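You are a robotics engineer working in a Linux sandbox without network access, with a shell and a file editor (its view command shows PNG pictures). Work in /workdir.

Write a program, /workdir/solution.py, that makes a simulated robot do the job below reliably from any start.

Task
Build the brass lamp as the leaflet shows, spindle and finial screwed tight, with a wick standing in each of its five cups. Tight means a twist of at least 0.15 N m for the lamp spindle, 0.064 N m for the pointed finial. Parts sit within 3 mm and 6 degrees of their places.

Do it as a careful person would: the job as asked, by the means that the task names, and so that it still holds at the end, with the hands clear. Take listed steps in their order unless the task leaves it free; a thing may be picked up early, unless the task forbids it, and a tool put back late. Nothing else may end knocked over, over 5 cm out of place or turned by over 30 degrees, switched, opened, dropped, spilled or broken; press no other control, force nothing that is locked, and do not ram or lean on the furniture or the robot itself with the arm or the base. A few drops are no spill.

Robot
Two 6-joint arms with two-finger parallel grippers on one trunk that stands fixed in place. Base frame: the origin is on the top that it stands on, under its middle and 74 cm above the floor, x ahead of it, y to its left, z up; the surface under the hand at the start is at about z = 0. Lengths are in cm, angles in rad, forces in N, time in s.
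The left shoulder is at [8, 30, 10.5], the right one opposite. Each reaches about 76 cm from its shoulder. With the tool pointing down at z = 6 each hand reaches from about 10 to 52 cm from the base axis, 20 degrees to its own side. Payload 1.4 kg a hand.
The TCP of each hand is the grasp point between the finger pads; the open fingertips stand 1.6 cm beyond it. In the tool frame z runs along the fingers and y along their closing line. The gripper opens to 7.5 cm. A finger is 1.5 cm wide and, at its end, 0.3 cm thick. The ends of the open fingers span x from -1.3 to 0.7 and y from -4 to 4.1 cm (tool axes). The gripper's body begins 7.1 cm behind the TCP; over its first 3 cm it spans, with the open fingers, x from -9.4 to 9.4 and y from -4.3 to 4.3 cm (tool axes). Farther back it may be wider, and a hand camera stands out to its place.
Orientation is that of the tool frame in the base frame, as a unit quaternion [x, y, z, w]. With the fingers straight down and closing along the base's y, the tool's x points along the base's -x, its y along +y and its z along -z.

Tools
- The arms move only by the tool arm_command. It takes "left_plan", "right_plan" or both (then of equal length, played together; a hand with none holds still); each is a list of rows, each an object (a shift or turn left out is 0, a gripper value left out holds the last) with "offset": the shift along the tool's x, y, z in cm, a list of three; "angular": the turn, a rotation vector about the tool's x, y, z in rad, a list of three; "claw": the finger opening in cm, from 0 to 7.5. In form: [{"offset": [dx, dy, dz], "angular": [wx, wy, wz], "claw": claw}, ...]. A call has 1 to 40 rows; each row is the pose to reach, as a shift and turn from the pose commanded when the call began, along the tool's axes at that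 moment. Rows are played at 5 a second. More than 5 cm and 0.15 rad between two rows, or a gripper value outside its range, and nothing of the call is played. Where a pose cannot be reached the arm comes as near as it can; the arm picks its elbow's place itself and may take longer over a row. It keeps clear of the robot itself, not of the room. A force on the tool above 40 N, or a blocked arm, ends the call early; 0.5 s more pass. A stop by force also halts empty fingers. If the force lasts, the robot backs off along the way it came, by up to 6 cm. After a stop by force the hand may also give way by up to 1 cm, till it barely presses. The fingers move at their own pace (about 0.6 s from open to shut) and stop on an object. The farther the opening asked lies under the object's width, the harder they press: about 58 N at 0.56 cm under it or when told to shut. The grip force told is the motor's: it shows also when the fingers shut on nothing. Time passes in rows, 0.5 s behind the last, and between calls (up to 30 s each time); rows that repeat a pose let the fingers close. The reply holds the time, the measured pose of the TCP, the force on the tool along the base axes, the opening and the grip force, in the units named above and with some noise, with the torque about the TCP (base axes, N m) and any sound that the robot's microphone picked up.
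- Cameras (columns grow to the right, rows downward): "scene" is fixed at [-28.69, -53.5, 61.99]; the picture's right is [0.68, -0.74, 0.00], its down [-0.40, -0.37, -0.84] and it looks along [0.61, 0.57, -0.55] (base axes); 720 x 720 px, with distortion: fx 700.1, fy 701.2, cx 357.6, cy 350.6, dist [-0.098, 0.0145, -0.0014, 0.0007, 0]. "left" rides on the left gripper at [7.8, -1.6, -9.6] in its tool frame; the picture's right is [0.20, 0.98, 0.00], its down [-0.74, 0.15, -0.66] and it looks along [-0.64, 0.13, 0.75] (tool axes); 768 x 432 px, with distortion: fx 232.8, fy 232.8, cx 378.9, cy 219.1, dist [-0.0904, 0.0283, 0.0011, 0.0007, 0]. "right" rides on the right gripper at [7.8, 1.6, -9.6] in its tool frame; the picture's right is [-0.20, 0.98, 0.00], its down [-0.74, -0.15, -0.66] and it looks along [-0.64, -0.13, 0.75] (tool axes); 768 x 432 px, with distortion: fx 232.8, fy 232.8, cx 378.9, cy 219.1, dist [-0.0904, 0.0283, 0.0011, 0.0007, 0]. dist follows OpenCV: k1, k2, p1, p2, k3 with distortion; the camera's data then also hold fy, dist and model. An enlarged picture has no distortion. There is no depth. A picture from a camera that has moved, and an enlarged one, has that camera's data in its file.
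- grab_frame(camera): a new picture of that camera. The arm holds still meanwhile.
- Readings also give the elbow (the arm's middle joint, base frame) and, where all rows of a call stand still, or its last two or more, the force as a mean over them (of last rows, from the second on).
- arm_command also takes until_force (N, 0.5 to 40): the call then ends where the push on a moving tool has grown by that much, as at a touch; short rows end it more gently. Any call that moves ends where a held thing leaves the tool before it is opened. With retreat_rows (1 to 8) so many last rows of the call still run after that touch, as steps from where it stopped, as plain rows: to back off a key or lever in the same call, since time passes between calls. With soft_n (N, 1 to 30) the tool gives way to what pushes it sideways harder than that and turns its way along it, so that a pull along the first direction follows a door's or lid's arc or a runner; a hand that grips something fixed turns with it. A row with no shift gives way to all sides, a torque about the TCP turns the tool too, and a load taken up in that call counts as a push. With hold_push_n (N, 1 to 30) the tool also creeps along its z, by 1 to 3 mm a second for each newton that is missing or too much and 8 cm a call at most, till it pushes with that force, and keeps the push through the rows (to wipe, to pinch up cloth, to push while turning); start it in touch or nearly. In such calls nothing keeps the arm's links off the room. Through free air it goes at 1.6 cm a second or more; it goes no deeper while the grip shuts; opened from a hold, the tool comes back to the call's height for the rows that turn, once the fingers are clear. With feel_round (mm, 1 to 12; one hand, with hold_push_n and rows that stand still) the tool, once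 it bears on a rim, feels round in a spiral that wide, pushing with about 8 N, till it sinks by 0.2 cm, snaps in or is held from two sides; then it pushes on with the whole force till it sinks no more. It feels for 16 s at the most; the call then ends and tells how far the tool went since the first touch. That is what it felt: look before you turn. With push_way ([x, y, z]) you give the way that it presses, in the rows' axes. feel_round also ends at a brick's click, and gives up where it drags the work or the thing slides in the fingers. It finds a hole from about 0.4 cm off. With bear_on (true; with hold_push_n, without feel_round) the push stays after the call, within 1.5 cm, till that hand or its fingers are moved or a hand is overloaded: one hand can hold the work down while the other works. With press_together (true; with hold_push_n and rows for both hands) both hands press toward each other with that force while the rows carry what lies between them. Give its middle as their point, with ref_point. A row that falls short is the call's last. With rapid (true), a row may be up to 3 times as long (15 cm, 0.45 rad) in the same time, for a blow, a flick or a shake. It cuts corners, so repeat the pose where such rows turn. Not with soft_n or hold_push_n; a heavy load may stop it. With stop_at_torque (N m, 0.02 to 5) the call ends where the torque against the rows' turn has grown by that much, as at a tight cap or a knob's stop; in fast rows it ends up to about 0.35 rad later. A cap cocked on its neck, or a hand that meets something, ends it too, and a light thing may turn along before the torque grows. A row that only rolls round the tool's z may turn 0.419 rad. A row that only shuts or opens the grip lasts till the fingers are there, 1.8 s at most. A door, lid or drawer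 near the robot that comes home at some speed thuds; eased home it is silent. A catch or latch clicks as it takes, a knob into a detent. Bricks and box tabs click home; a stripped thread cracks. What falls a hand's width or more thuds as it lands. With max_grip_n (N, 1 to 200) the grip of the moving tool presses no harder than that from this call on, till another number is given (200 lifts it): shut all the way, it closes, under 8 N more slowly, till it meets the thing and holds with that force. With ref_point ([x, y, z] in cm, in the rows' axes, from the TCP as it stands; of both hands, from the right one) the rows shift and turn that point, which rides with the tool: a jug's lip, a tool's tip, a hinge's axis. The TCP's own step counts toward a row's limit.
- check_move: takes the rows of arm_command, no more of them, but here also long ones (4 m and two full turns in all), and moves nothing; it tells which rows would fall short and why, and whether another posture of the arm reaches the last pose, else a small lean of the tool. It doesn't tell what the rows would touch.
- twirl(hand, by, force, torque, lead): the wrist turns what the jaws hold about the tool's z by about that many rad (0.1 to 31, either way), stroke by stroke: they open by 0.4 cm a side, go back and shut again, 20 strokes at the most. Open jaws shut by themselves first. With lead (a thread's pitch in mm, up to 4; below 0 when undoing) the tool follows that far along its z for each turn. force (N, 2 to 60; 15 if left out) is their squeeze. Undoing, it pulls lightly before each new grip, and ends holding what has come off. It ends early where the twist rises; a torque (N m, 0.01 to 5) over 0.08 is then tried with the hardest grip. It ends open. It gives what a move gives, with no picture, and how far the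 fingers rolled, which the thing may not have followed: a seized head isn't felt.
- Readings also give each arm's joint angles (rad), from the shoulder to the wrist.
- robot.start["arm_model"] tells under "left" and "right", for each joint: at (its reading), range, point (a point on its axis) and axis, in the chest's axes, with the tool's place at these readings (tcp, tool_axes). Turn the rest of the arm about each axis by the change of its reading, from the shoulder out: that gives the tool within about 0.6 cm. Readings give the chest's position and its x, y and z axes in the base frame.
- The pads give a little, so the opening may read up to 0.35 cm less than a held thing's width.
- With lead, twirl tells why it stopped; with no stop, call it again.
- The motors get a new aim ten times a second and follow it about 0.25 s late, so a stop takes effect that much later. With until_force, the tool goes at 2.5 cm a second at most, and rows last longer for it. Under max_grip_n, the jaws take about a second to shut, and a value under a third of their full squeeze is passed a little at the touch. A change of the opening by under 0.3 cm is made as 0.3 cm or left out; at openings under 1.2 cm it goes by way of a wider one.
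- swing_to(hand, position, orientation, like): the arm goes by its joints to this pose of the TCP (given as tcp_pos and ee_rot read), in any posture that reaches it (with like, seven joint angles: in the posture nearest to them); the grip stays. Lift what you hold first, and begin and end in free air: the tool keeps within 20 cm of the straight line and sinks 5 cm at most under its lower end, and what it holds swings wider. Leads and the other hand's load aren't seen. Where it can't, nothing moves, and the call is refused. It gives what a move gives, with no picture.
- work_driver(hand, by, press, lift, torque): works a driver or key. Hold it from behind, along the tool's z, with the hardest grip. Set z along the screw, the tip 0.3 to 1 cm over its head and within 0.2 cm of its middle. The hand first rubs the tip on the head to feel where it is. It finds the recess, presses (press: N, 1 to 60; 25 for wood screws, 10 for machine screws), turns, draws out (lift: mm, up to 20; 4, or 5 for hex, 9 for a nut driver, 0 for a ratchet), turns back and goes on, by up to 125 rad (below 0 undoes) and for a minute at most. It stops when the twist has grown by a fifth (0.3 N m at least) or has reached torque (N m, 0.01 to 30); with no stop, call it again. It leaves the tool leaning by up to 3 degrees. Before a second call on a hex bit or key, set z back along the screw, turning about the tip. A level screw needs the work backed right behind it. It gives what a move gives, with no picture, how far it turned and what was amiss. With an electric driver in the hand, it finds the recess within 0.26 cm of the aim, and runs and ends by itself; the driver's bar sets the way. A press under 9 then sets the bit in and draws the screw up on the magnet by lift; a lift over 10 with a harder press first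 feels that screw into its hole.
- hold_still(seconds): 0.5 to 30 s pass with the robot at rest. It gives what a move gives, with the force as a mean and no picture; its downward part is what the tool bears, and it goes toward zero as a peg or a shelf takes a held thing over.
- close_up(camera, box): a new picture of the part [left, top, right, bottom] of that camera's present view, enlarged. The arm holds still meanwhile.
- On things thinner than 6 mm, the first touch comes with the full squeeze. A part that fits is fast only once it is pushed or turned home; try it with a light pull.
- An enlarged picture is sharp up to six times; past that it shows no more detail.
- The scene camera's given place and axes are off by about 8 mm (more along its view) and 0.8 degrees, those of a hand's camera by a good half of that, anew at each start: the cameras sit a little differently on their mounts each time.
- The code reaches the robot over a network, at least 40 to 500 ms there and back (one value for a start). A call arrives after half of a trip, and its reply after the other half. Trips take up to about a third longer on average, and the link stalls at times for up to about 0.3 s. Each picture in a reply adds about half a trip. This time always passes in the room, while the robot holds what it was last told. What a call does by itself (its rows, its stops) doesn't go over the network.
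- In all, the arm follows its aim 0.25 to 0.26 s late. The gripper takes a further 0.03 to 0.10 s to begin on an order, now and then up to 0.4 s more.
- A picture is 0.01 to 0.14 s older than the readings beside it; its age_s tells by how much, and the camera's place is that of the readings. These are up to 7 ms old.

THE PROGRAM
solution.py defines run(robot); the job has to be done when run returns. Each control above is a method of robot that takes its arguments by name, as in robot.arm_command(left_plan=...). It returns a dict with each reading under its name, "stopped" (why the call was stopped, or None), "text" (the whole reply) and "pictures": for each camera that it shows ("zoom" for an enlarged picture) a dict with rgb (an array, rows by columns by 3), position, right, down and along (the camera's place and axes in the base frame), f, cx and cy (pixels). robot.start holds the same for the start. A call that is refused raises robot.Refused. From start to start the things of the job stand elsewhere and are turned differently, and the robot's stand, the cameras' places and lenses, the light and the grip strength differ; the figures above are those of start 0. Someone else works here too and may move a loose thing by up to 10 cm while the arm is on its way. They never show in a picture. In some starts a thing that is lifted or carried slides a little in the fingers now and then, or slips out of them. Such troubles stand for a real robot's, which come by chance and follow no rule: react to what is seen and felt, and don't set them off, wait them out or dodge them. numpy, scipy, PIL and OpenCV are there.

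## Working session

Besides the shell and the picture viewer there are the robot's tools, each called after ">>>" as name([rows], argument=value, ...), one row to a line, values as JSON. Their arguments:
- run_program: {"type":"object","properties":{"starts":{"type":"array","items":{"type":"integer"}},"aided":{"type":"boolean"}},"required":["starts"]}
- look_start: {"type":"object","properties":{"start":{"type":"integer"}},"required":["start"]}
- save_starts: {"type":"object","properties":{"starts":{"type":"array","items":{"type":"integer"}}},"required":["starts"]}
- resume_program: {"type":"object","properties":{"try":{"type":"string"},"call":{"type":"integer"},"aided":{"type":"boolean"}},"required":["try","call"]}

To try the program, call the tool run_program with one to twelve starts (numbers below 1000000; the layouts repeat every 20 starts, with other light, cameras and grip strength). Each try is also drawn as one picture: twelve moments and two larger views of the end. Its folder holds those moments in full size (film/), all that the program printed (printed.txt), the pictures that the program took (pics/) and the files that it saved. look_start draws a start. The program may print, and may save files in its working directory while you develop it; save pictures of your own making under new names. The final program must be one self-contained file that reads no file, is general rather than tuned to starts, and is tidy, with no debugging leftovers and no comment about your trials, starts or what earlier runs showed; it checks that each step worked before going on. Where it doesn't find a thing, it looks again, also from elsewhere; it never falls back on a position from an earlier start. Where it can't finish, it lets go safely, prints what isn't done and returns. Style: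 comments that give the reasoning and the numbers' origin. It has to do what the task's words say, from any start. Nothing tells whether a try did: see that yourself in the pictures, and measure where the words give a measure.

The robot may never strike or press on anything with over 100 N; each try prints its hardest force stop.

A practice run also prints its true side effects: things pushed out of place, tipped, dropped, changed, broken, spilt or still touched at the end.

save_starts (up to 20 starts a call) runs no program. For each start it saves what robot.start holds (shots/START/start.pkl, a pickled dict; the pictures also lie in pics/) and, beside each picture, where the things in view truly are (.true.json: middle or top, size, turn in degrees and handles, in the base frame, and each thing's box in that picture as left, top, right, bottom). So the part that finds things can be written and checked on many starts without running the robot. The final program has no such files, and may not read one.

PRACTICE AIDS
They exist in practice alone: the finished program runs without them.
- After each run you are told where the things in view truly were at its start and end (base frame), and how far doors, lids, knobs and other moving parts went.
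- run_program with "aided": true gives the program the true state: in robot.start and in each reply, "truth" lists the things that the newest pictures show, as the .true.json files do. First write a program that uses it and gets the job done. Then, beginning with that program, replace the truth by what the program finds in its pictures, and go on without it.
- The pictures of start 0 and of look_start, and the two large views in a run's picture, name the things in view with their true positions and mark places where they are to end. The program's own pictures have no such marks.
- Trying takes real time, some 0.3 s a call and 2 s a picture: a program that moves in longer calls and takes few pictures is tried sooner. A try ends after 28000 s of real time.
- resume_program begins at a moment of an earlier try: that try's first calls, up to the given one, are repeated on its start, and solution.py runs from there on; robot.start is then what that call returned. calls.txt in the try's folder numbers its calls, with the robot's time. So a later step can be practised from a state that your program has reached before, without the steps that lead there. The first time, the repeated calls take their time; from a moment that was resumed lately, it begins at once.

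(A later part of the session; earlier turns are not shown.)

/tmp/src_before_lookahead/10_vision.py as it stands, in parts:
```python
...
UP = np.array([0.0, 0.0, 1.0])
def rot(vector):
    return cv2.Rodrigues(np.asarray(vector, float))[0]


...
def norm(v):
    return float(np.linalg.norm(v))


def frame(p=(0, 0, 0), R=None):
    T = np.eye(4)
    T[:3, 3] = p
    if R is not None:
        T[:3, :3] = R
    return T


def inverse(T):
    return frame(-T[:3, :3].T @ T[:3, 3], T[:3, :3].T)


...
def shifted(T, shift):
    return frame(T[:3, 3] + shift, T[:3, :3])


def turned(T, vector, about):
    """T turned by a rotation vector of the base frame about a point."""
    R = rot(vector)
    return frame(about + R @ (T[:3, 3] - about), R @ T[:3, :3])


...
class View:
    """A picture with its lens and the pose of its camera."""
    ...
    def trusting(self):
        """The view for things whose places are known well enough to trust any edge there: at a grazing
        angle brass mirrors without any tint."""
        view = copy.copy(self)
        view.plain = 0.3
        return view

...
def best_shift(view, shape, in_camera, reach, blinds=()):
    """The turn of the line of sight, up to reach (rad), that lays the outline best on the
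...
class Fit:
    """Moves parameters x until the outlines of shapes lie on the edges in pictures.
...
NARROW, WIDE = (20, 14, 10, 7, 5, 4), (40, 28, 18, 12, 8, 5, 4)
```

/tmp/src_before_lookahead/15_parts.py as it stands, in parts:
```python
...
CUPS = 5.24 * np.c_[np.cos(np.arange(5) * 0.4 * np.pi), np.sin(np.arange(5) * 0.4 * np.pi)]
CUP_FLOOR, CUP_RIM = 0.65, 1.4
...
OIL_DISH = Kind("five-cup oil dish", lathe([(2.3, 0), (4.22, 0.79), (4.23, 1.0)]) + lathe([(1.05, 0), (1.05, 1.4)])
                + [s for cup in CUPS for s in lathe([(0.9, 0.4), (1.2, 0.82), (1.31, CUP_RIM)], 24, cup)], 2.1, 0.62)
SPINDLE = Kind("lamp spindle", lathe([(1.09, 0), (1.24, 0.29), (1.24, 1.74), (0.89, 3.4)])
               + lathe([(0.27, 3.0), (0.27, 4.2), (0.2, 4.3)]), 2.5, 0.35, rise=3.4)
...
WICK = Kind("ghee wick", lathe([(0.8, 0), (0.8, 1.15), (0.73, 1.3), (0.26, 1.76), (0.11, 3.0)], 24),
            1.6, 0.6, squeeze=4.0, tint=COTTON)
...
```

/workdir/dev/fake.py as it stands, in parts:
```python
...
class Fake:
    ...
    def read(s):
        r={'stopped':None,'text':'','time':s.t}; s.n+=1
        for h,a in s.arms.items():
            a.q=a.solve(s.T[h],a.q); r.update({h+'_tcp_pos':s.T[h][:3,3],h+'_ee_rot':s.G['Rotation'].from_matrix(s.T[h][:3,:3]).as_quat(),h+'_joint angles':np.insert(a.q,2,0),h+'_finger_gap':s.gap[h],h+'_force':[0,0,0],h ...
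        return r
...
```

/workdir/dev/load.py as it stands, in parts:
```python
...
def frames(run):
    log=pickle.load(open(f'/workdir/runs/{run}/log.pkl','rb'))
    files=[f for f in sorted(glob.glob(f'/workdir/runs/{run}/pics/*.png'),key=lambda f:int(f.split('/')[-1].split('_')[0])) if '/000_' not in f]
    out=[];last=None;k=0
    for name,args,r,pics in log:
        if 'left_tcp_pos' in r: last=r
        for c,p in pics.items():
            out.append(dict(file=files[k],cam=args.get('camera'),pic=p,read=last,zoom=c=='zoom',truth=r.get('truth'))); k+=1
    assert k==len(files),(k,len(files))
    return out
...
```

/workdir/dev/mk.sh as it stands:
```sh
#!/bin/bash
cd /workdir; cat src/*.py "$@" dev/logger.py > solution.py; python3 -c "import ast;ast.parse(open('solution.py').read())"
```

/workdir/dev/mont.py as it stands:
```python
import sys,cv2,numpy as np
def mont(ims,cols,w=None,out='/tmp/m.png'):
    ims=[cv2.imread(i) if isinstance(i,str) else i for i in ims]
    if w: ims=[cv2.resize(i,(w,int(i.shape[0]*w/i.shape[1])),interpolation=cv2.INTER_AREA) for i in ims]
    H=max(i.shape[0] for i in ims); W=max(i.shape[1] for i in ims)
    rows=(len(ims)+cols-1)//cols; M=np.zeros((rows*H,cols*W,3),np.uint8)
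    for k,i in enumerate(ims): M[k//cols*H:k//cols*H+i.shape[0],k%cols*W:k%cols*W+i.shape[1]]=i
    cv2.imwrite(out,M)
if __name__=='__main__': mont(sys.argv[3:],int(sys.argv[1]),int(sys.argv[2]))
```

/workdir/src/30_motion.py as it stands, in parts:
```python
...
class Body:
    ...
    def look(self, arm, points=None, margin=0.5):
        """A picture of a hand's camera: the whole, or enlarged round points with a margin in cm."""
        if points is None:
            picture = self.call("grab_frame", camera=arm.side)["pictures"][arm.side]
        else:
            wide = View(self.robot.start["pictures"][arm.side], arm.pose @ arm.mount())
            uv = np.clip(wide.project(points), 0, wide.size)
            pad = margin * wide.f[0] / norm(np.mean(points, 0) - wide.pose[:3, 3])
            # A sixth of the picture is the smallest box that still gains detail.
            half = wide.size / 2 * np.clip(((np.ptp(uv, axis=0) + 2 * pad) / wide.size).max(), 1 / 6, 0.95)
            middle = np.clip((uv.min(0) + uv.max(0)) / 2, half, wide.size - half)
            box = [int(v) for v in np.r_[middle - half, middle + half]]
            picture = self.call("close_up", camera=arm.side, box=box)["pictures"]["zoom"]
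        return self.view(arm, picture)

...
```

```bash
cd /workdir; cat > dev/pm.py <<'E'
# pm.py run first last [cols width]: the pictures of calls first..last, upright, labelled
import sys,glob,cv2,os,numpy as np
exec(open('/workdir/dev/mont.py').read().split("if __name__")[0])
def picmap(run):
    calls=[l.split() for l in open(run+'/calls.txt')]
    shots=[c for c in calls if c[3] in('grab_frame','close_up')]
    pics=sorted((f for f in glob.glob(run+'/pics/*.png') if not os.path.basename(f).startswith('000_')),key=lambda f:int(os.path.basename(f).split('_')[0]))
    assert len(pics)==len(shots),(len(pics),len(shots))
    return [(int(c[0]),float(c[1]),f) for c,f in zip(shots,pics)]
if __name__=='__main__':
    run=sys.argv[1]; a,b=map(int,sys.argv[2:4]); cols,w=(map(int,sys.argv[4:6]) if len(sys.argv)>4 else (5,320))
    ims=[]
    for n,t,f in picmap(run):
        if a<=n<=b:
            im=cv2.resize(cv2.imread(f),(w,w*9//16),interpolation=cv2.INTER_AREA)[::-1,::-1].copy()
            cv2.putText(im,'%d %.0fs %s'%(n,t,f.split('_')[-1][0]),(3,14),0,.5,(0,255,0),1,cv2.LINE_AA); ims.append(im)
    mont(ims,cols); print(len(ims))
E
python3 dev/pm.py runs/027_start110 849 917 5 320
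```

```text
31
```

View /tmp/m.png

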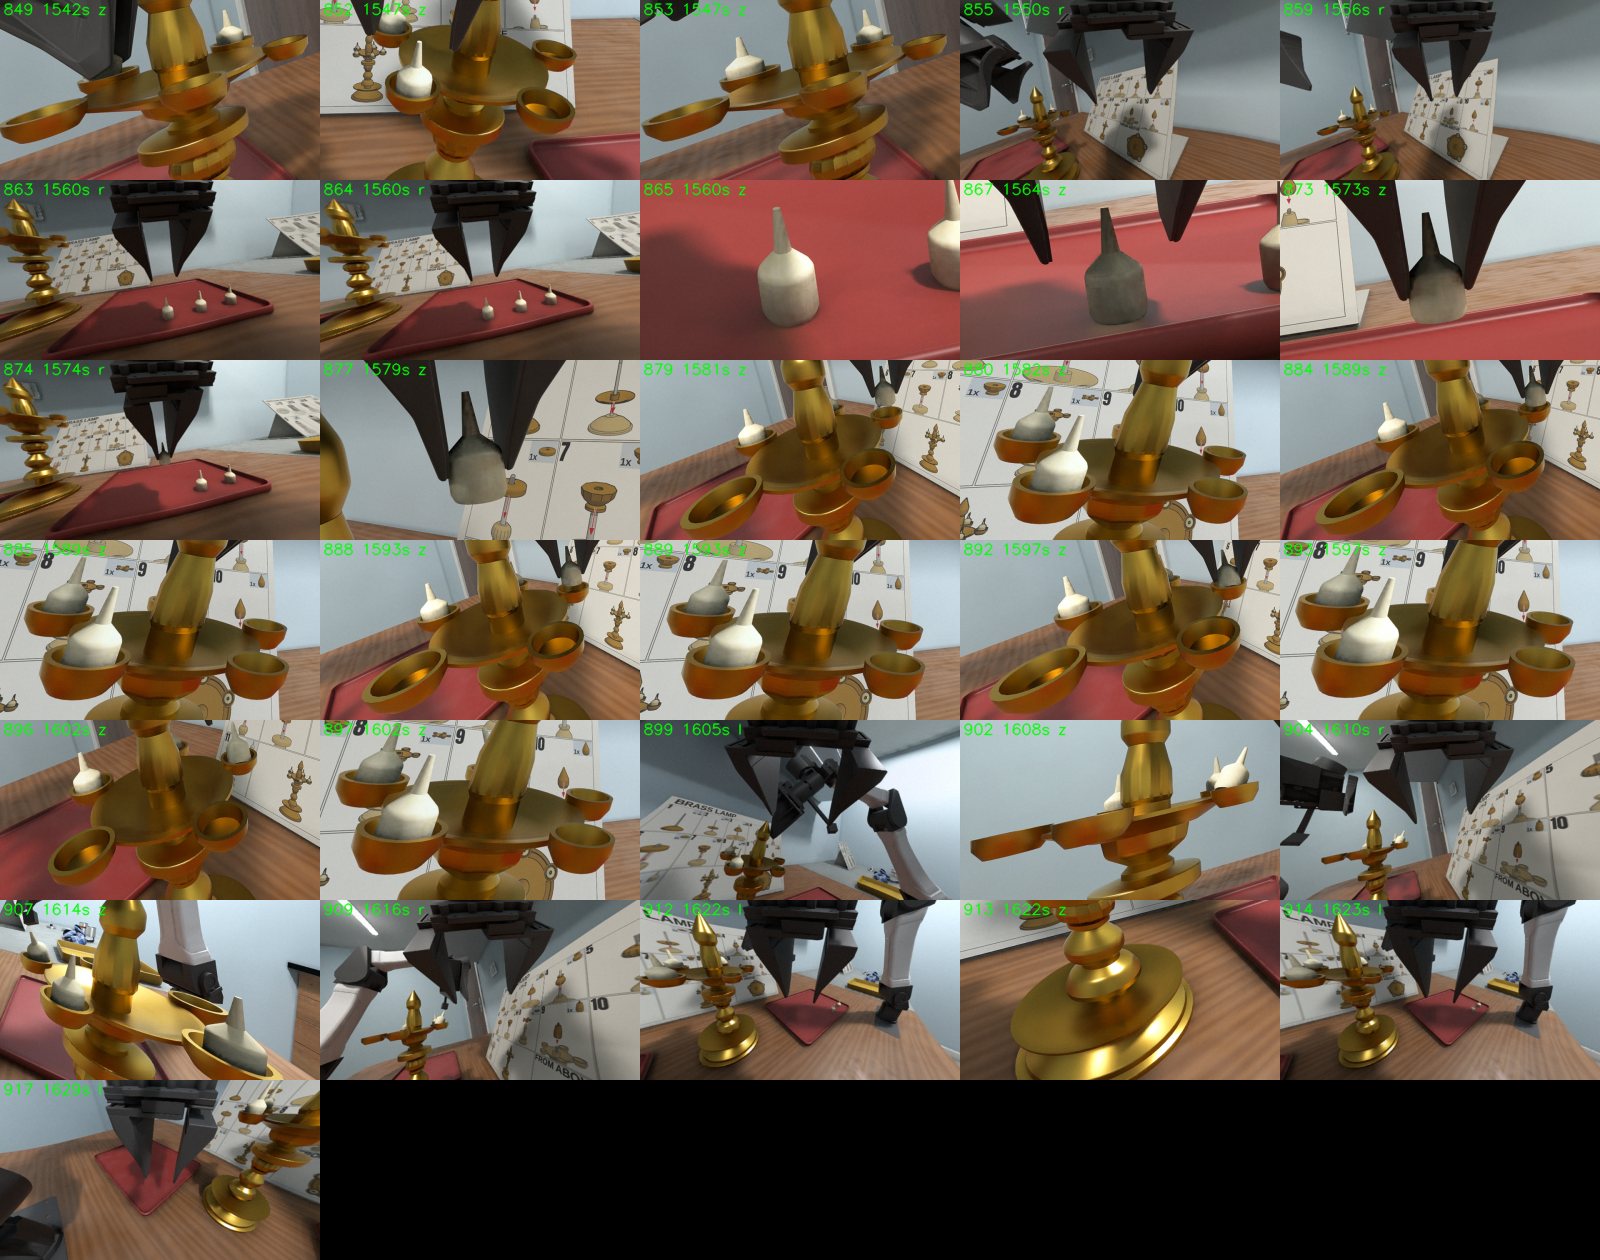

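```bash
cd /workdir; python3 - <<'E'
import sys; sys.argv=['x']
exec(open('dev/pm.py').read().split("if __name__=='__main__':\n    run")[0])
P={n:f for n,t,f in picmap('runs/027_start110')}
mont([cv2.imread(P[n])[::-1,::-1] for n in(892,896,902,907)],2,768)
import json
# calls with long spells of non-search
L=[l.split() for l in open('runs/027_start110/calls.txt')]
s=''.join({'arm_command':'a','grab_frame':'g','close_up':'z','check_move':'c'}.get(l[3],'?') for l in L)
import re
for m in re.finditer(r'azaa+',s): print(m.start(),L[m.start()][1],end='; ')
E
cat src/65_lamp.py
```

```text
139 216.5; 159 245.7; 172 266.6; 193 297.8; 206 318.7; 226 346.9; 239 368.4; 261 401.7; 275 420.7; 296 449.8; 310 469.1; 332 500.9; 351 524.4; 422 632.2; 441 656.1; 527 826.4; 585 1013.1; 628 1093.1; 694 1232.3; 746 1406.5; 780 1457.0; 821 1508.6; 865 1563.5; 1274 2199.1; 1334 2286.0; 1373 2335.4; 1418 2395.8; 

# --------------------------------------------------------------------------- measuring at the lamp
class Eyes(Hands):
    def watch(self, worker, poses):
        """Puts the other hand where it leaves the worker room for these poses and its camera sees the
        top of the lamp across the worker's line of sight in the last of them."""
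        arm, top = self.other(worker), self.foot[:3, 3] + ROD_TOP * UP
        heading, hand, before = heading_of(poses[-1]), hand_balls(worker, 5.0)[::2], arm.goal[:3, 3]
        room = np.vstack([np.vstack([moved_balls(T, hand), link_balls(worker, q)])
                          for T, q in ((T, worker.joints_for(T)) for T in poses) if q is not None])

        def across(T):
            way = (top - (T @ arm.mount())[:3, 3]) * [1, 1, 0]
            return abs(np.cross(flat(heading), way)[2]) / norm(way)

        def wish(T):
            """Square to the worker's line of sight, near, and not where the hand is now."""
            return across(T) - norm(T[:3, 3] - top) / 50 + min(norm(T[:3, 3] - before), 6.0) / 30
        if arm.watching and across(arm.goal) > 0.6 and ball_gap(self.space(worker).other, room) > 4.5:
            return
        self.note("watch")
        self.jaws(arm, 7.5, 200)
        heights = ROD_TOP + 1.5, ROD_TOP + 7
        self.go_to_first(arm, self.viewpoints(arm, box_points(top, 4.0, -3, 4), (20, 38), heights, wish, room))
        arm.watching = True

    def fit_lamp(self, views, marks, part, pose, spread, yaws=(0.0,), afresh=False):
        """Fits the lamp's place and turn, by some of its things (marks), together with one part.
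        pose(x, lamp) is that part's pose for parameters x of the given spread. Gives x, the lamp's
        pose as the first view has it, and the support of the part and of the marks in each view."""
        size, shapes = len(spread), [part] + [t.shape for t in marks]
        sights = [(view, shape) for view in views for shape in shapes]
        local = [inverse(self.foot) @ t.pose for t in marks]
        whole = [(t.shape, inverse(self.foot) @ t.pose) for t in self.lamp()]

        def lamp(x):
            return shifted(self.foot, x[size:size + 3]) @ frame(R=rot(x[size + 3] * UP))

        def poses(x):
            # The two arms' own measures of the room differ by some millimetres, in odd postures by a centimetre.
            cameras = [inverse(shifted(view.pose, k * x[-3:])) for k, view in enumerate(views)]
            return [C @ T for C in cameras for T in [pose(x[:size], lamp(x))] + [lamp(x) @ L for L in local]]

        def blinds(x, k):
            first, now = k - k % len(shapes), poses(x)
            foot = now[first + 1] @ inverse(local[0])
            return [(part, now[first])] + [(shape, foot @ L) for shape, L in whole]

        def tally(fit):
            """The outline points with an edge by them, and all of them: of the part and of the marks, in each view."""
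            counts = np.reshape([fit.support * fit.points, fit.points], (2, len(views), -1))
            return (np.c_[n[:, 0], n[:, 1:].sum(1)] for n in counts)

        def fit_from(yaw, reaches, shift, skew):
            fit = Fit(sights, poses, np.r_[np.zeros(size + 3), yaw, np.zeros(3)], np.r_[spread, [0.2] * 3, 0.1, [0.25] * 3],
                      reaches, x=np.r_[np.zeros(size), shift, yaw, skew], blinds=blinds)
            good, count = tally(fit)
            weight = np.minimum(40 / np.maximum(count, 1), 1)  # a short outline matters as much as a long one
            fit.share = (good * weight).sum() / max((count * weight).sum(), 40)
            return fit
        arm, still = views[0].arm, np.zeros(3)
        fit = best_fit(fit_from(yaw, reaches, still, arm.skew) for yaw in yaws for reaches in (NARROW, WIDE))
        if len(views) > 1:
            if afresh or fit.share < 0.6:
                # From more than its radius off, one edge of the rod is taken for the other. The second view
                # may well begin so far off, and the first tells little along its own line of sight.
                ahead = flat(np.arctan2(*(self.foot - views[0].pose)[1::-1, 3]))
                yaw = min(yaws, key=lambda yaw: abs(yaw - fit.x[size + 3]))
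                x, skews = np.r_[np.zeros(size + 3), yaw, still], [arm.skew, still]
                for k, ((view, shape), C) in enumerate(zip(sights, poses(x))):
                    if view is views[1] and shape.tint is not None:
                        moved = best_shift(view, shape, C, 1.4 / norm(C[:3, 3]), blinds(x, k))[0]
                        skews.append(view.pose[:3, :3] @ (C - moved)[:3, 3])
                others = [fit_from(yaw, WIDE, along * ahead, skew) for along in (0.0, -0.6, 0.6) for skew in skews]
                # Upright edges in the room behind can pass for the rod's, so a far move has to earn its keep.
                fit = max([fit] + others, key=lambda fit: fit.share - 0.1 * (norm(fit.x[size:size + 2]) + norm(fit.x[-3:])))
            arm.skew = fit.x[-3:]
        self.note("lamp", part.name, fit.x, fit.support, fit.points)
        self.drawn(sights, poses(fit.x))
        good, count = tally(fit)
        return fit.x[:size], lamp(fit.x), *(good / np.maximum(count, 15)).T

    def follow_lamp(self, pose):
        self.foot = shifted(pose, -pose[2, 3] * UP)

    def aim(self, arm, target, marks, afresh=False):
        """Measures, with both cameras, the held part's hold and where a point of the lamp (given in the
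        foot's frame) lies in this arm's own measure."""
        held = arm.held
        if self.lost(arm):
            raise Trouble("the %s is not between the fingers" % held.shape.name)
        points = np.vstack([apply(arm.pose, held.points[::4]), box_points(apply(self.foot, target), 0.8, -2.5, 0)]
                           + [t.points[::4] for t in marks if t.shape is OIL_DISH])
        views = [self.look(a, points, 0.4).trusting() for a in (arm, self.other(arm))]
        for again in (False, True):
            x, lamp, own, seen = self.fit_lamp(views, marks, held.shape, lambda x, _: arm.pose @ slid(held, x),
                                               [0.15, 0.04, 0.15, 0.015, held.shape.swing / 2, 0.015, 0.1], afresh=afresh)
            if own[0] > CLEAR + 0.1 or again:
                break
            self.check_hold(arm)  # it may have slid
        if seen.max() < CLEAR:
            raise self.lamp_gone()
        held.pose = slid(held, x)
        self.follow_lamp(lamp)
        return apply(lamp, target)

    def inspect(self, arms, part, above=0.0, turned_by=(0.0,)):
        """Where a part of the lamp is, in the first arm's measure, how far that is off its place (cm) and
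        how far it leans (degrees); None if it is not seen there. above: how much higher it is expected."""
        lamp = self.lamp()
        own = lamp[2 + self.built.index(part)]
        marks = [t for t in lamp if t is not own and t.shape is not WICK and t.points[:, 2].max() > own.place[2] - 3.0]
        whole_dish = part.shape is WICK or len(turned_by) > 1
        points = np.vstack([own.points[::4], own.points[::4] + above * UP, box_points(own.place, 1.5, -2.0, 0)]
                           + [t.points[::4] for t in marks if t.shape is OIL_DISH and whole_dish])
        views = [self.look(arm, points, 0.6).trusting() for arm in arms]

        def pose(x, lamp):
            return lamp @ shifted(part.pose, above * UP) @ nudge(np.r_[x, 0])
        x, lamp, seen, _ = self.fit_lamp(views, marks, part.shape, pose, [0.15, 0.15, 0.3, 0.04, 0.04], turned_by)
        if seen.max() < CLEAR:
            return None
        self.follow_lamp(lamp)
        return pose(x, lamp)[:3, 3], x[:3] + above * UP, float(np.degrees(norm(x[3:])))

    def view_lamp(self, arm, part):
        """Takes a hand to a new place from which it sees a part of the lamp."""
        place, before = apply(self.foot, part.place), arm.goal[:3, 3]
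        self.jaws(arm, 7.5, 200)
        level = max(place[2], 7)
        self.go_to_first(arm, self.viewpoints(arm, box_points(place, 3.5, -1.5, 4), (15, 26), (level + 1, level + 7),
                                              lambda T: min(norm(T[:3, 3] - before), 10) - norm(T[:3, 3] - place) / 3))

    def find_lamp(self):
        """Finds the lamp anew. It may be anywhere near, so both hands look from their own sides."""
        self.stand_back()
        views = []
        for arm in (self.left, self.right):
            views += self.first_looks(arm, FIRST_LOOKS[[2, 3, 5]])
            self.park(arm)
        self.refresh(views)
        self.find_foot(views)
        lamp = self.lamp()
        for view in views:
            view.blinds = view.blinds[:2]

        def pose(x):
            return shifted(self.foot, [x[0], x[1], 0]) @ frame(R=rot(x[2] * UP))

        def poses(x):
            return [inverse(view.pose) @ pose(x) @ inverse(self.foot) @ t.pose for view in views for t in lamp]
        fit = best_fit(Fit([(view, t.shape) for view in views for t in lamp], poses, [0, 0, yaw], [1.0, 1.0, 0.2],
                           (10, 6, 4, 3), count=60) for yaw in np.radians([0, -18, 18, 36]))
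        self.foot, self.astray = pose(fit.x), False
        self.loose = [t for t in self.loose if norm(t.middle[:2] - self.foot[:2, 3]) > FOOT.radius]
        self.note("LAMP", self.foot[:3, 3], fit.share)
```

View /tmp/m.png

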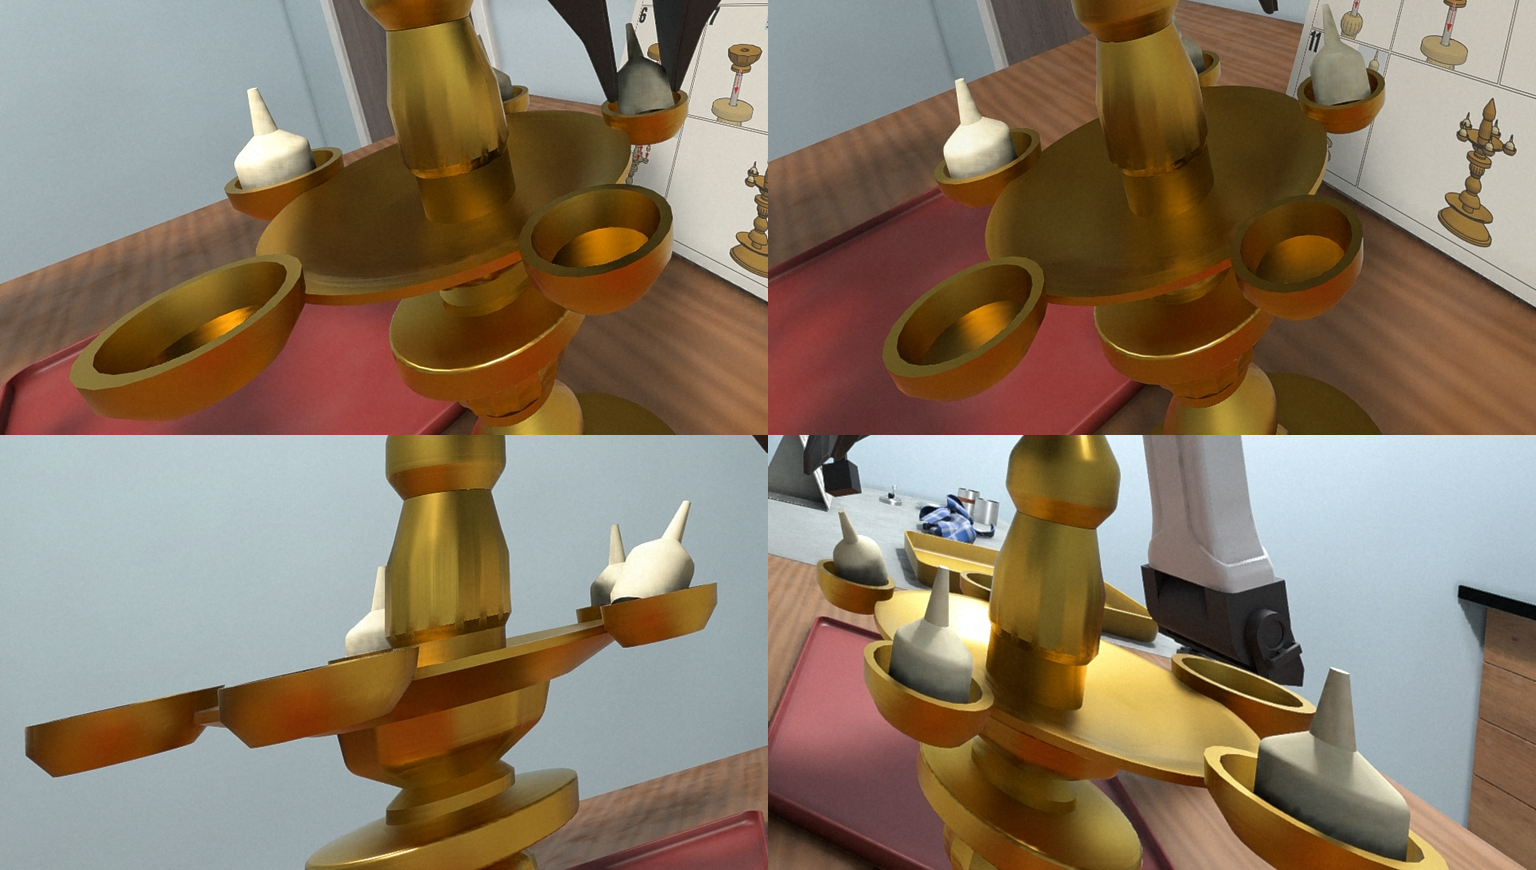

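```bash
cd /workdir; cat > dev/ph.py <<'E'
import sys,re
for run in sys.argv[1:]:
    L=[l.split() for l in open(run+'/calls.txt')]
    s=''.join({'arm_command':'a','grab_frame':'g','close_up':'z','check_move':'c'}.get(l[3],'?') for l in L)
    print(run,'picks',[m.start() for m in re.finditer(r'ggzaz',s)],'searches',[(m.start(),m.end()) for m in re.finditer(r'(a?g+c+agz){3,}',s)])
E
python3 dev/ph.py runs/027_start113 runs/024_start104 runs/024_start106 runs/027_start111 runs/027_start114 runs/027_start110 | cut -c1-700
```

```text
runs/027_start113 picks [175, 212, 248, 299, 357, 398, 441, 585, 747, 785, 823, 857, 892] searches [(57, 82), (103, 128), (336, 352)]
runs/024_start104 picks [173, 214, 250, 286, 369, 411, 487, 649, 821, 861, 900, 939, 991] searches [(51, 81), (101, 126), (324, 340), (348, 364)]
runs/024_start106 picks [137, 174, 245, 290, 326, 366, 407, 449, 597, 753, 789, 874, 907, 947, 1003] searches [(38, 59), (65, 80), (83, 104), (110, 125), (265, 281), (926, 942), (982, 998)]
runs/027_start111 picks [204, 239, 275, 307, 343, 384, 425, 582, 731, 767, 803, 852, 888] searches [(51, 81), (84, 125), (286, 302)]
runs/027_start114 picks [136, 171, 203, 243, 280, 315, 351, 388, 428, 464, 504, 562, 805, 980, 1020, 1055, 1091, 1129] searches [(39, 80), (83, 124), (182, 198), (222, 238), (259, 275), (407, 423)]
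runs/027_start110 picks [272, 307, 348, 438, 625, 777, 818, 862, 1271, 1331, 1370, 1415] searches [(51, 81), (84, 125), (907, 1057), (1063, 1212), (1219, 1245), (1306, 1322), (1390, 1406), (1454, 1540), (1546, 1647), (1652, 1710), (1717, 2037), (2043, 2064), (2094, 2174), (2178, 2280), (2284, 2327), (2335, 2357), (2363, 2416), (2423, 2508)]
```

```bash
cd /workdir; python3 - <<'E'
import sys; sys.argv=['x']
exec(open('dev/pm.py').read().split("if __name__=='__main__':\n    run")[0])
ims=[]
for run,a,b in(('runs/027_start113',326,341),('runs/024_start104',314,329),('runs/024_start104',341,352),('runs/024_start106',918,931),('runs/024_start106',972,987)):
    row=[(n,t,f) for n,t,f in picmap(run) if a<=n<=b][-6:]
    row=[row[0]]*(6-len(row))+row
    for n,t,f in row:
        im=cv2.resize(cv2.imread(f),(320,180),interpolation=cv2.INTER_AREA)[::-1,::-1].copy()
        cv2.putText(im,'%s %d %.0fs %s'%(run[-3:],n,t,f.split('_')[-1][0]),(3,14),0,.5,(0,255,0),1,cv2.LINE_AA); ims.append(im)
mont(ims,6)
E
```

```text
(no output)
```

View /tmp/m.png

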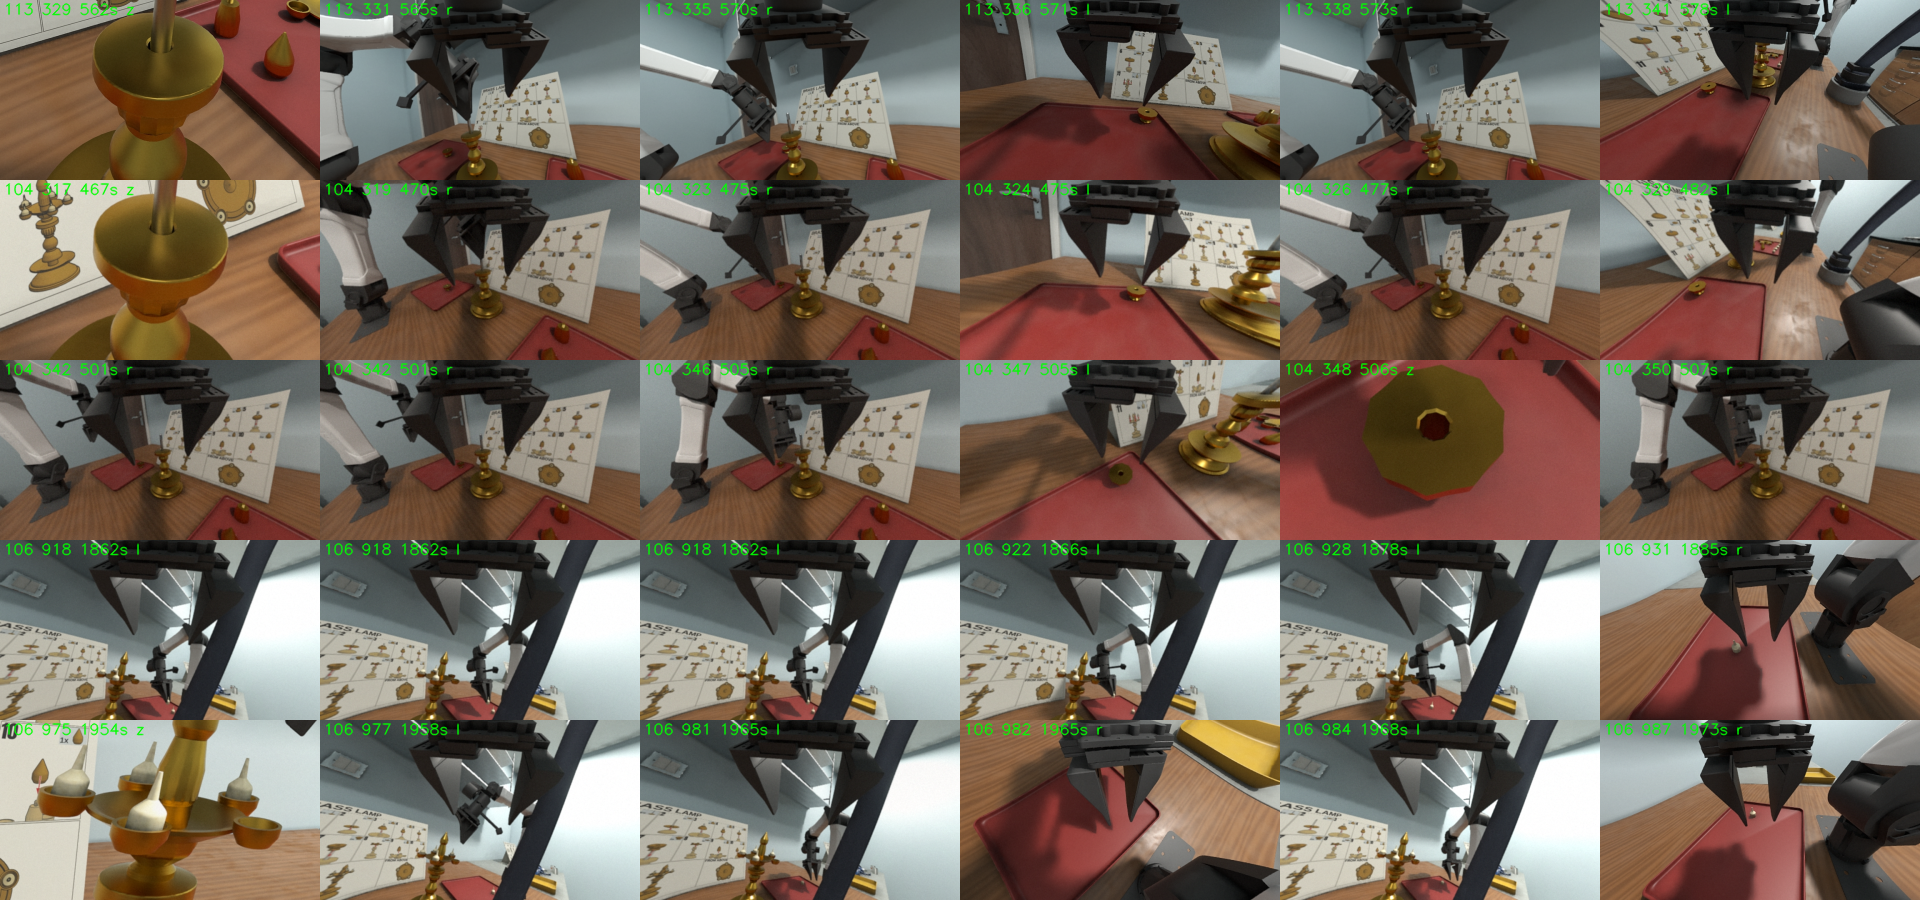

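```bash
cd /workdir; export OMP_NUM_THREADS=1; dev/mk.sh; cat dev/env.py; ls runs | tail -42 | tr '\n' ' '; grep -h -E " (wick|seated ghee|BLOCKED ghee)" runs/02[0-3]_*/notes.txt | cut -c1-150 | head -24; grep -h "lamp ghee" runs/02[0-3]_*/notes.txt | cut -c1-220 | sed -n '1,12p'
```

```text
import glob,sys
for _f in sorted(glob.glob('/workdir/src/*.py')): exec(compile(open(_f).read(),_f,'exec'))
np.set_printoptions(precision=3,suppress=True,linewidth=170)
021_start51 021_start54 021_start56 021_start57 021_start58 022_start30 022_start38 022_start40 022_start41 022_start42 022_start43 022_start44 022_start45 023_start63 023_start66 023_start67 023_start69 023_start71 023_start73 023_start75 023_start79 024_start100 024_start101 024_start102 024_start103 024_start104 024_start105 024_start106 024_start107 025_start102 025_start105 025_start107 026_start102 026_start82 027_start108 027_start109 027_start110 027_start111 027_start112 027_start113 027_start114 027_start115 334 634s near ghee wick 0 0.00
334 634s near ghee wick 0 0.00
334 634s near ghee wick 0 0.00
334 634s near ghee wick 0 0.00
334 634s near ghee wick 0 0.00
371 690s near ghee wick 0 0.00
371 690s near ghee wick 0 0.00
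371 690s near ghee wick 0 0.00
371 690s near ghee wick 0 0.00
371 690s near ghee wick 0 0.00
517 1083s near ghee wick 0 0.00
517 1083s near ghee wick 50 0.98
517 1083s near ghee wick 0 0.00
517 1083s near ghee wick 15 1.00
517 1083s near ghee wick 0 0.00
668 1472s grasp ghee wick [-66.66  34.  ]
669 1472s near ghee wick 51 0.91
669 1472s near ghee wick 52 0.89
669 1472s near ghee wick 52 0.92
670 1472s place ghee wick [ 0.1  -0.05 -0.08  0.02] [0.84] [134]
672 1476s place ghee wick [0.11 0.08 0.02 0.  ] [0.86] [135]
677 1485s hold ghee wick [-0.06  0.03  0.02 -0.02 -0.13  0.01  0.01] [1.] [88] 1.52
680 1491s hold ghee wick [ 0.02 -0.   -0.04  0.    0.01  0.   -0.01] [0.96] [89] 1.52
683 1494s lamp ghee wick [ 0.03 -0.   -0.03 -0.    0.01  0.   -0.01  0.03 -0.15 -0.08 -0.03  0.05 -0.29  0.18] [0.96 0.91 0.82 0.76] [ 89 121  29 110]
683 1494s lamp ghee wick [ 0.03 -0.   -0.03 -0.    0.01  0.   -0.01  0.03 -0.15 -0.08 -0.03  0.05 -0.29  0.18] [0.96 0.91 0.82 0.76] [ 89 121  29 110]
687 1498s lamp ghee wick [-0.03  0.    0.04  0.   -0.01  0.   -0.01 -0.04 -0.03 -0.1  -0.    0.02 -0.31  0.16] [1.   0.92 0.   0.75] [ 90 118   0 110]
690 1501s lamp ghee wick [-0.01  0.    0.01  0.    0.01 -0.   -0.    0.02  0.03 -0.1   0.    0.03 -0.3   0.16] [1.   0.91 0.   0.73] [ 61 116   0 110]
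694 1507s lamp ghee wick [-0.01  0.08  0.05 -0.02  0.02  0.07  0.07 -0.06  0.    0.22 -0.18  0.14] [0.75 0.   1.   0.   0.93 1.   0.94 0.   0.   0.61 0.67 0.54 1.   0.93] [ 80   0  19   0 121  11  18   0   0  52  39 110 
717 1544s lamp ghee wick [ 0.03  0.   -0.04 -0.    0.08  0.   -0.01 -0.03 -0.07  0.05 -0.01 -0.21  0.05  0.33] [0.96 0.99 0.92 0.7 ] [ 91 107  65  95]
722 1550s lamp ghee wick [-0.01  0.    0.01 -0.    0.01  0.   -0.02 -0.07  0.08  0.02  0.   -0.26  0.1   0.3 ] [0.95 0.98 0.81 0.72] [ 90 103  63  95]
725 1553s lamp ghee wick [ 0.01  0.    0.   -0.   -0.    0.    0.    0.02  0.03  0.11 -0.   -0.24  0.14  0.38] [0.95 0.97 0.93 0.68] [ 62 101  27  92]
730 1558s lamp ghee wick [ 0.03  0.   -0.04 -0.    0.05  0.   -0.01  0.04 -0.07 -0.02 -0.   -0.24  0.13  0.28] [0.98 0.99 0.73 0.7 ] [ 90 112  63 100]
734 1563s lamp ghee wick [ 0.    0.01 -0.01 -0.    0.02  0.   -0.03 -0.1  -0.   -0.05  0.   -0.32  0.09  0.24] [0.95 0.99 0.89 0.72] [ 91 101  62  95]
737 1566s lamp ghee wick [ 0.01  0.   -0.   -0.   -0.01  0.    0.   -0.01  0.04 -0.01  0.   -0.32  0.12  0.28] [0.97 0.97 1.   0.7 ] [ 62 101  16  94]
741 1572s lamp ghee wick [-0.18  0.1   0.15 -0.    0.    0.03  0.02  0.04 -0.   -0.16  0.01  0.33] [0.95 0.   0.92 0.   0.98 1.   0.   0.86 0.   1.   0.58 0.54 0.92 1.  ] [ 86   0  24   0 111  21   0  85   0  59  33  98 
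760 1603s lamp ghee wick [ 0.02  0.   -0.02 -0.    0.01  0.    0.01  0.01 -0.02  0.05  0.   -0.25  0.15  0.33] [0.99 0.98 0.54 0.81] [ 87 111  22 100]
```

```bash
cd /workdir; export OMP_NUM_THREADS=1; python3 - <<'E'
import glob,re,numpy as np
np.set_printoptions(precision=2,suppress=True,linewidth=200)
num=lambda s:np.array([float(x) for x in re.findall(r'-?\d+\.?\d*',s)])
rows=[]
for f in sorted(glob.glob('runs/02[0-3]_*/notes.txt')):
    L=open(f).read().split('\n')
    for i,l in enumerate(L):
        if re.match(r'\d+ \d+s wick ',l):
            v=num(l.split('wick')[1]); lam=[m for m in L[:i] if ' lamp ghee' in m][-1]; g=[num(x) for x in re.findall(r'\[([^\]]*)\]',lam)]
            off=[m for m in L[:i] if re.match(r'\d+ \d+s off',m)][-1]; o=num(off.split('off')[1])
            se=next((m for m in L[i:] if 'seated ghee' in m),''); s=num(se.split('wick')[1]) if se else []
            rows.append((f[5:16],v,g[0][4],g[1][0],g[2][0],g[2][2] if len(g[2])>2 else -1,o[3],s[3:] if len(s)>3 else None))
print(len(rows))
A=np.array([[np.hypot(*r[1][:2]),r[1][2]+r[1][3],r[1][3],r[2],r[3],r[4],r[5],r[6]] for r in rows])
print('lat, z+depth, depth, swing, support, pts, pts2, lean'); print(np.percentile(A,[0,5,25,50,75,95,100],axis=0))
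for r,a in zip(rows,A):
    if a[0]>0.17 or a[1]>0.17 or abs(a[3])>0.04 or a[7]>6: print(r[0],a,r[7])
E
python3 - <<'E'
exec(open('/workdir/dev/env.py').read())
import sys,json; sys.argv=['x']
exec(open('dev/pm.py').read().split("if __name__=='__main__':\n    run")[0])
P={n:f for n,t,f in picmap('runs/027_start110')}
foot=frame([34.9,11.9,0],rot(np.arctan2(9.9-11.9,39.7-34.9)*UP)); dish=shifted(foot,15.6*UP); sp=shifted(foot,17.0*UP)
out=[]
for n in(879,884,888,892,896,902):
    j=json.load(open(P[n][:-3]+'json')); j['rgb']=cv2.imread(P[n])[:,:,::-1]
    C=frame(j['position'],np.c_[j['right'],j['down'],j['along']]); v=View(j,C).trusting()
    best=None
    for r in(0.1,0.05):
        D0=best_shift(v,OIL_DISH,inverse(C)@dish,r)[0]
        for yaw in(0,-.15,.15):
            def ps(x):
                D=shifted(turned(D0,x[3:6],D0[:3,3]),x[:3]); return [D,D@frame(1.4*UP)]
            f=Fit([(v,OIL_DISH),(v,SPINDLE)],ps,np.zeros(6),[1,1,1,.1,.1,.1],(60,40)+WIDE,x=np.r_[0,0,0,D0[:3,2]*yaw])
            if best is None or f.share>best[0]: best=(f.share,ps(f.x)[0])
    D=best[1]; v.blinds=[(OIL_DISH,D),(SPINDLE,D@frame(1.4*UP))]
    W=lambda x:D@frame(np.r_[CUPS[0],CUP_RIM]+x[:3],rot([x[3],x[4],0]))
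    fs=[Fit([(v,WICK)],lambda x:[W(x)],np.zeros(5),[.4,.4,.8,.4,.4],WIDE,x=[a,b,z,c,d]) for z in(1,.4,0,-.5) for a,b in((0,0),(.3,0),(-.3,0),(0,.3),(0,-.3)) for c,d in((0,0),(-.3,.3))]
    f=max(fs,key=lambda f:f.share); print(n,'dish %.2f'%best[0],'wick %.2f'%f.share,(foot[:3,:3]@f.x[:3]).round(2),'lean %.0f'%np.degrees(norm(f.x[3:])),'to %.0f'%np.degrees(np.arctan2(*(foot[:3,:3]@rot([*f.x[3:],0])[:,2])[1::-1])),'cam',(foot[:3,:3]@inverse(D)[:3,3]).round(1))
E
```

```text
160
lat, z+depth, depth, swing, support, pts, pts2, lean
[[ 0.   -0.1   0.02 -0.04  0.    0.    0.    0.08]
 [ 0.02 -0.04  0.43 -0.03  0.83 20.95  0.    0.36]
 [ 0.06  0.05  0.49 -0.02  0.95 59.    5.75  0.98]
 [ 0.09  0.1   0.53 -0.01  0.98 61.   10.    1.75]
 [ 0.13  0.13  0.59  0.    1.   62.   15.    2.54]
 [ 0.2   0.26  0.64  0.01  1.   64.   22.    3.99]
 [ 0.29  0.48  0.67  0.03  1.   66.   35.    5.23]]
020_start29 [ 0.08  0.26  0.5  -0.    0.95 62.   27.    2.84] [-0.18  0.1   0.15  0.29]
020_start29 [ 0.17  0.15  0.45 -0.    0.97 60.    8.    2.94] [-0.09  0.15  0.13  2.14]
020_start29 [ 0.13  0.24  0.53 -0.02  0.93 61.   20.    3.32] [0.01 0.14 0.07 0.65]
020_start30 [ 0.07  0.23  0.51 -0.    1.   62.   11.    1.37] [0.02 0.08 0.15 0.28]
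020_start30 [ 0.04  0.2   0.49  0.    1.   61.   16.    0.58] [-0.06 -0.02  0.09  0.64]
020_start30 [ 0.22  0.11  0.48 -0.03  0.99 60.   14.    3.26] [0.11 0.09 0.06 0.29]
020_start32 [ 0.2   0.27  0.63  0.01  0.97 66.   19.    1.58] [-0.01  0.03  0.14  0.52]
020_start32 [ 0.24  0.25  0.41 -0.01  0.86 30.   20.    2.27] [-0.16  0.06  0.16  0.25]
020_start33 [ 0.19  0.34  0.48 -0.    0.98 63.    0.    0.56] [-0.03  0.01  0.06  0.89]
020_start33 [ 0.09  0.21  0.58 -0.02  1.   60.   10.    0.27] [-0.09 -0.03  0.12  0.84]
020_start35 [ 0.28  0.48  0.64 -0.02  0.91 65.   26.    0.59] [-0.02 -0.02 -0.1   1.22]
020_start35 [ 0.17  0.08  0.53 -0.01  0.97 63.    4.    1.28] [ 0.14 -0.02  0.08  0.65]
020_start46 [ 0.29  0.31  0.56 -0.02  1.   64.   23.    2.92] [ 0.04 -0.11  0.14  0.65]
021_start40 [ 0.2   0.2   0.53 -0.01  0.96 57.   13.    4.93] [-0.22 -0.01  0.13  1.  ]
021_start47 [ 0.23  0.09  0.47 -0.    0.99 31.   17.    0.69] [-0.09  0.16  0.14  0.48]
021_start48 [ 0.15  0.23  0.6   0.01  1.   64.    1.    3.15] [-0.02 -0.    0.08  1.01]
021_start48 [ 0.12  0.18  0.54 -0.01  1.   62.   13.    1.13] [ 0.15 -0.06 -0.05  0.69]
021_start51 [ 0.17  0.16  0.59 -0.    0.97 61.    0.    0.22] [-0.08  0.01  0.05  1.17]
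021_start51 [ 0.14  0.27  0.48  0.    1.   63.   15.    2.26] [-0.01  0.03  0.13  0.38]
021_start51 [ 0.11  0.18  0.61 -0.02  0.97 60.   15.    0.83] [-0.07 -0.1   0.09  0.39]
021_start54 [ 0.08  0.21  0.56 -0.01  0.98 62.   13.    2.52] [-0.01  0.15  0.15  2.72]
021_start54 [ 0.09  0.27  0.57  0.01  0.97 62.    7.    3.1 ] [-0.04  0.03  0.13  1.57]
021_start54 [ 0.08  0.44  0.54  0.03  0.97 61.    8.    2.87] [-0.04  0.03  0.13  1.57]
021_start54 [ 0.05  0.48  0.55  0.01  0.98 61.   11.    2.51] [-0.04  0.03  0.13  1.57]
021_start54 [ 0.21  0.1   0.54  0.    0.98 61.    8.    2.61] [-0.04  0.03  0.13  1.57]
021_start54 [ 0.06  0.18  0.67 -0.    0.59 63.    6.    3.88] [-0.02 -0.    0.12  1.75]
021_start54 [ 0.08  0.25  0.51 -0.    0.97 19.   17.    2.22] [-0.02  0.05  0.09  0.88]
021_start58 [ 0.2   0.08  0.61  0.    0.99 41.    9.    3.97] [-0.09  0.13  0.13  1.13]
022_start38 [ 0.18  0.14  0.61 -0.    0.99 17.    9.    1.98] [-0.1  -0.11  0.12  0.31]
022_start42 [ 0.18  0.1   0.49 -0.01  0.98 63.    1.    0.9 ] [-0.11  0.01  0.08  0.64]
022_start42 [ 0.18  0.08  0.5   0.01  1.   61.    4.    0.64] [-0.15 -0.01  0.08  0.29]
022_start44 [ 0.13  0.23  0.67 -0.    0.85 62.    9.    3.13] [-0.16  0.04  0.09  1.22]
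022_start45 [ 0.2   0.16  0.02  0.02  0.    0.   35.    1.09] [-0.19 -0.04  0.13  0.95]
023_start63 [ 0.09  0.17  0.53 -0.02  0.98 61.   11.    1.7 ] [-0.09 -0.04  0.11  1.01]
023_start63 [ 0.08  0.22  0.5  -0.01  0.9  62.   27.    2.68] [ 0.03 -0.    0.18  0.99]
023_start67 [ 0.08  0.19  0.48 -0.    0.98 63.   24.    0.47] [-0.01 -0.07  0.16  0.25]
023_start67 [ 0.17  0.06  0.53 -0.01  0.95 59.   15.    1.78] [-0.04  0.06  0.1   0.6 ]
023_start71 [ 0.19  0.08  0.49 -0.02  1.   62.   12.    1.49] [-0.11  0.16  0.14  0.32]
879 dish 0.74 wick 0.68 [-0.08  0.06  0.6 ] lean 27 to 8 cam [ -4.8 -11.    6.8]
884 dish 0.74 wick 0.64 [ 0.09 -0.1   0.17] lean 13 to -26 cam [ -4.9 -10.9   6.4]
888 dish 0.76 wick 0.70 [0.12 0.14 0.55] lean 25 to -112 cam [ -5.  -10.8   6.5]
892 dish 0.77 wick 0.61 [-0.05  0.03 -0.3 ] lean 12 to -45 cam [ -5.  -10.8   5.8]
896 dish 0.74 wick 0.60 [-0.09 -0.15 -0.05] lean 5 to 129 cam [ -6.8 -13.1   9.6]
902 dish 0.88 wick 0.83 [-0.34 -0.37 -0.12] lean 46 to 66 cam [  5.9 -21.7   1.6]
```

```bash
cd /workdir; for f in runs/0{1[5-9],2[0-6]}_*/notes.txt; do grep -H -B3 -A12 "STOP.*left the tool" $f | grep -E "grasp|STOP|FOUND|hold|search" | sed -e 's/runs.//; s/.notes.txt//' | cut -c1-125; done | head -70; grep -c "Trouble" runs/02[0-3]_*/notes.txt | grep -v ':0' | wc -l;  grep -h "Trouble" runs/02[0-3]_*/notes.txt | cut -d' ' -f4- | cut -c1-70 | sort | uniq -c | sort -rn | head -20
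```

```text
015_start0-144 202s hold drip dish [ 0.17 -0.01  0.01  0.01  0.01 -0.01  0.02] [0.74] [127] 2.11
015_start0:146 206s STOP arm_command stopped in row 12 (left hand): the held thing left the tool; the commanded pose is now t
015_start0-148 209s search [28.96  3.57] ['drip dish']
015_start0-173 240s grasp drip dish [-26.15  46.  ]
015_start0-331 409s hold wide ring [ 0.06  0.01  0.03 -0.   -0.    0.    0.01] [0.63] [115] 4.94
015_start0:333 412s STOP arm_command stopped in row 5 (left hand): the held thing left the tool; the commanded pose is now th
015_start0-335 416s search [27.85 22.42] ['wide ring']
020_start30:95 244s STOP arm_command stopped in row 4 (right hand): the held thing left the tool; the commanded pose is now t
020_start30-113 326s grasp drip dish [-2.43 46.  ]
022_start40:592 996s STOP arm_command stopped in row 6 (right hand): the held thing left the tool; the commanded pose is now 
022_start40-594 1000s search [ 29.06 -13.04] ['pointed finial']
022_start40-610 1018s FOUND pointed finial [ 29.14 -13.03   2.39] 0.72
023_start67:145 249s STOP arm_command stopped in row 7 (left hand): the held thing left the tool; the commanded pose is now t
023_start67-147 254s search [35.78 31.39] ['drip dish']
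023_start67-161 275s FOUND drip dish [35.73 31.43  1.18] 0.46
023_start67-165 282s grasp drip dish [-9.26 42.  ]
023_start69:144 208s STOP arm_command stopped in row 9 (left hand): the held thing left the tool; the commanded pose is now t
023_start69-146 212s search [33.34 38.  ] ['drip dish']
023_start69-159 230s FOUND drip dish [33.11 38.01  1.21] 0.13
023_start69-163 236s grasp drip dish [40.51 42.  ]
0
```

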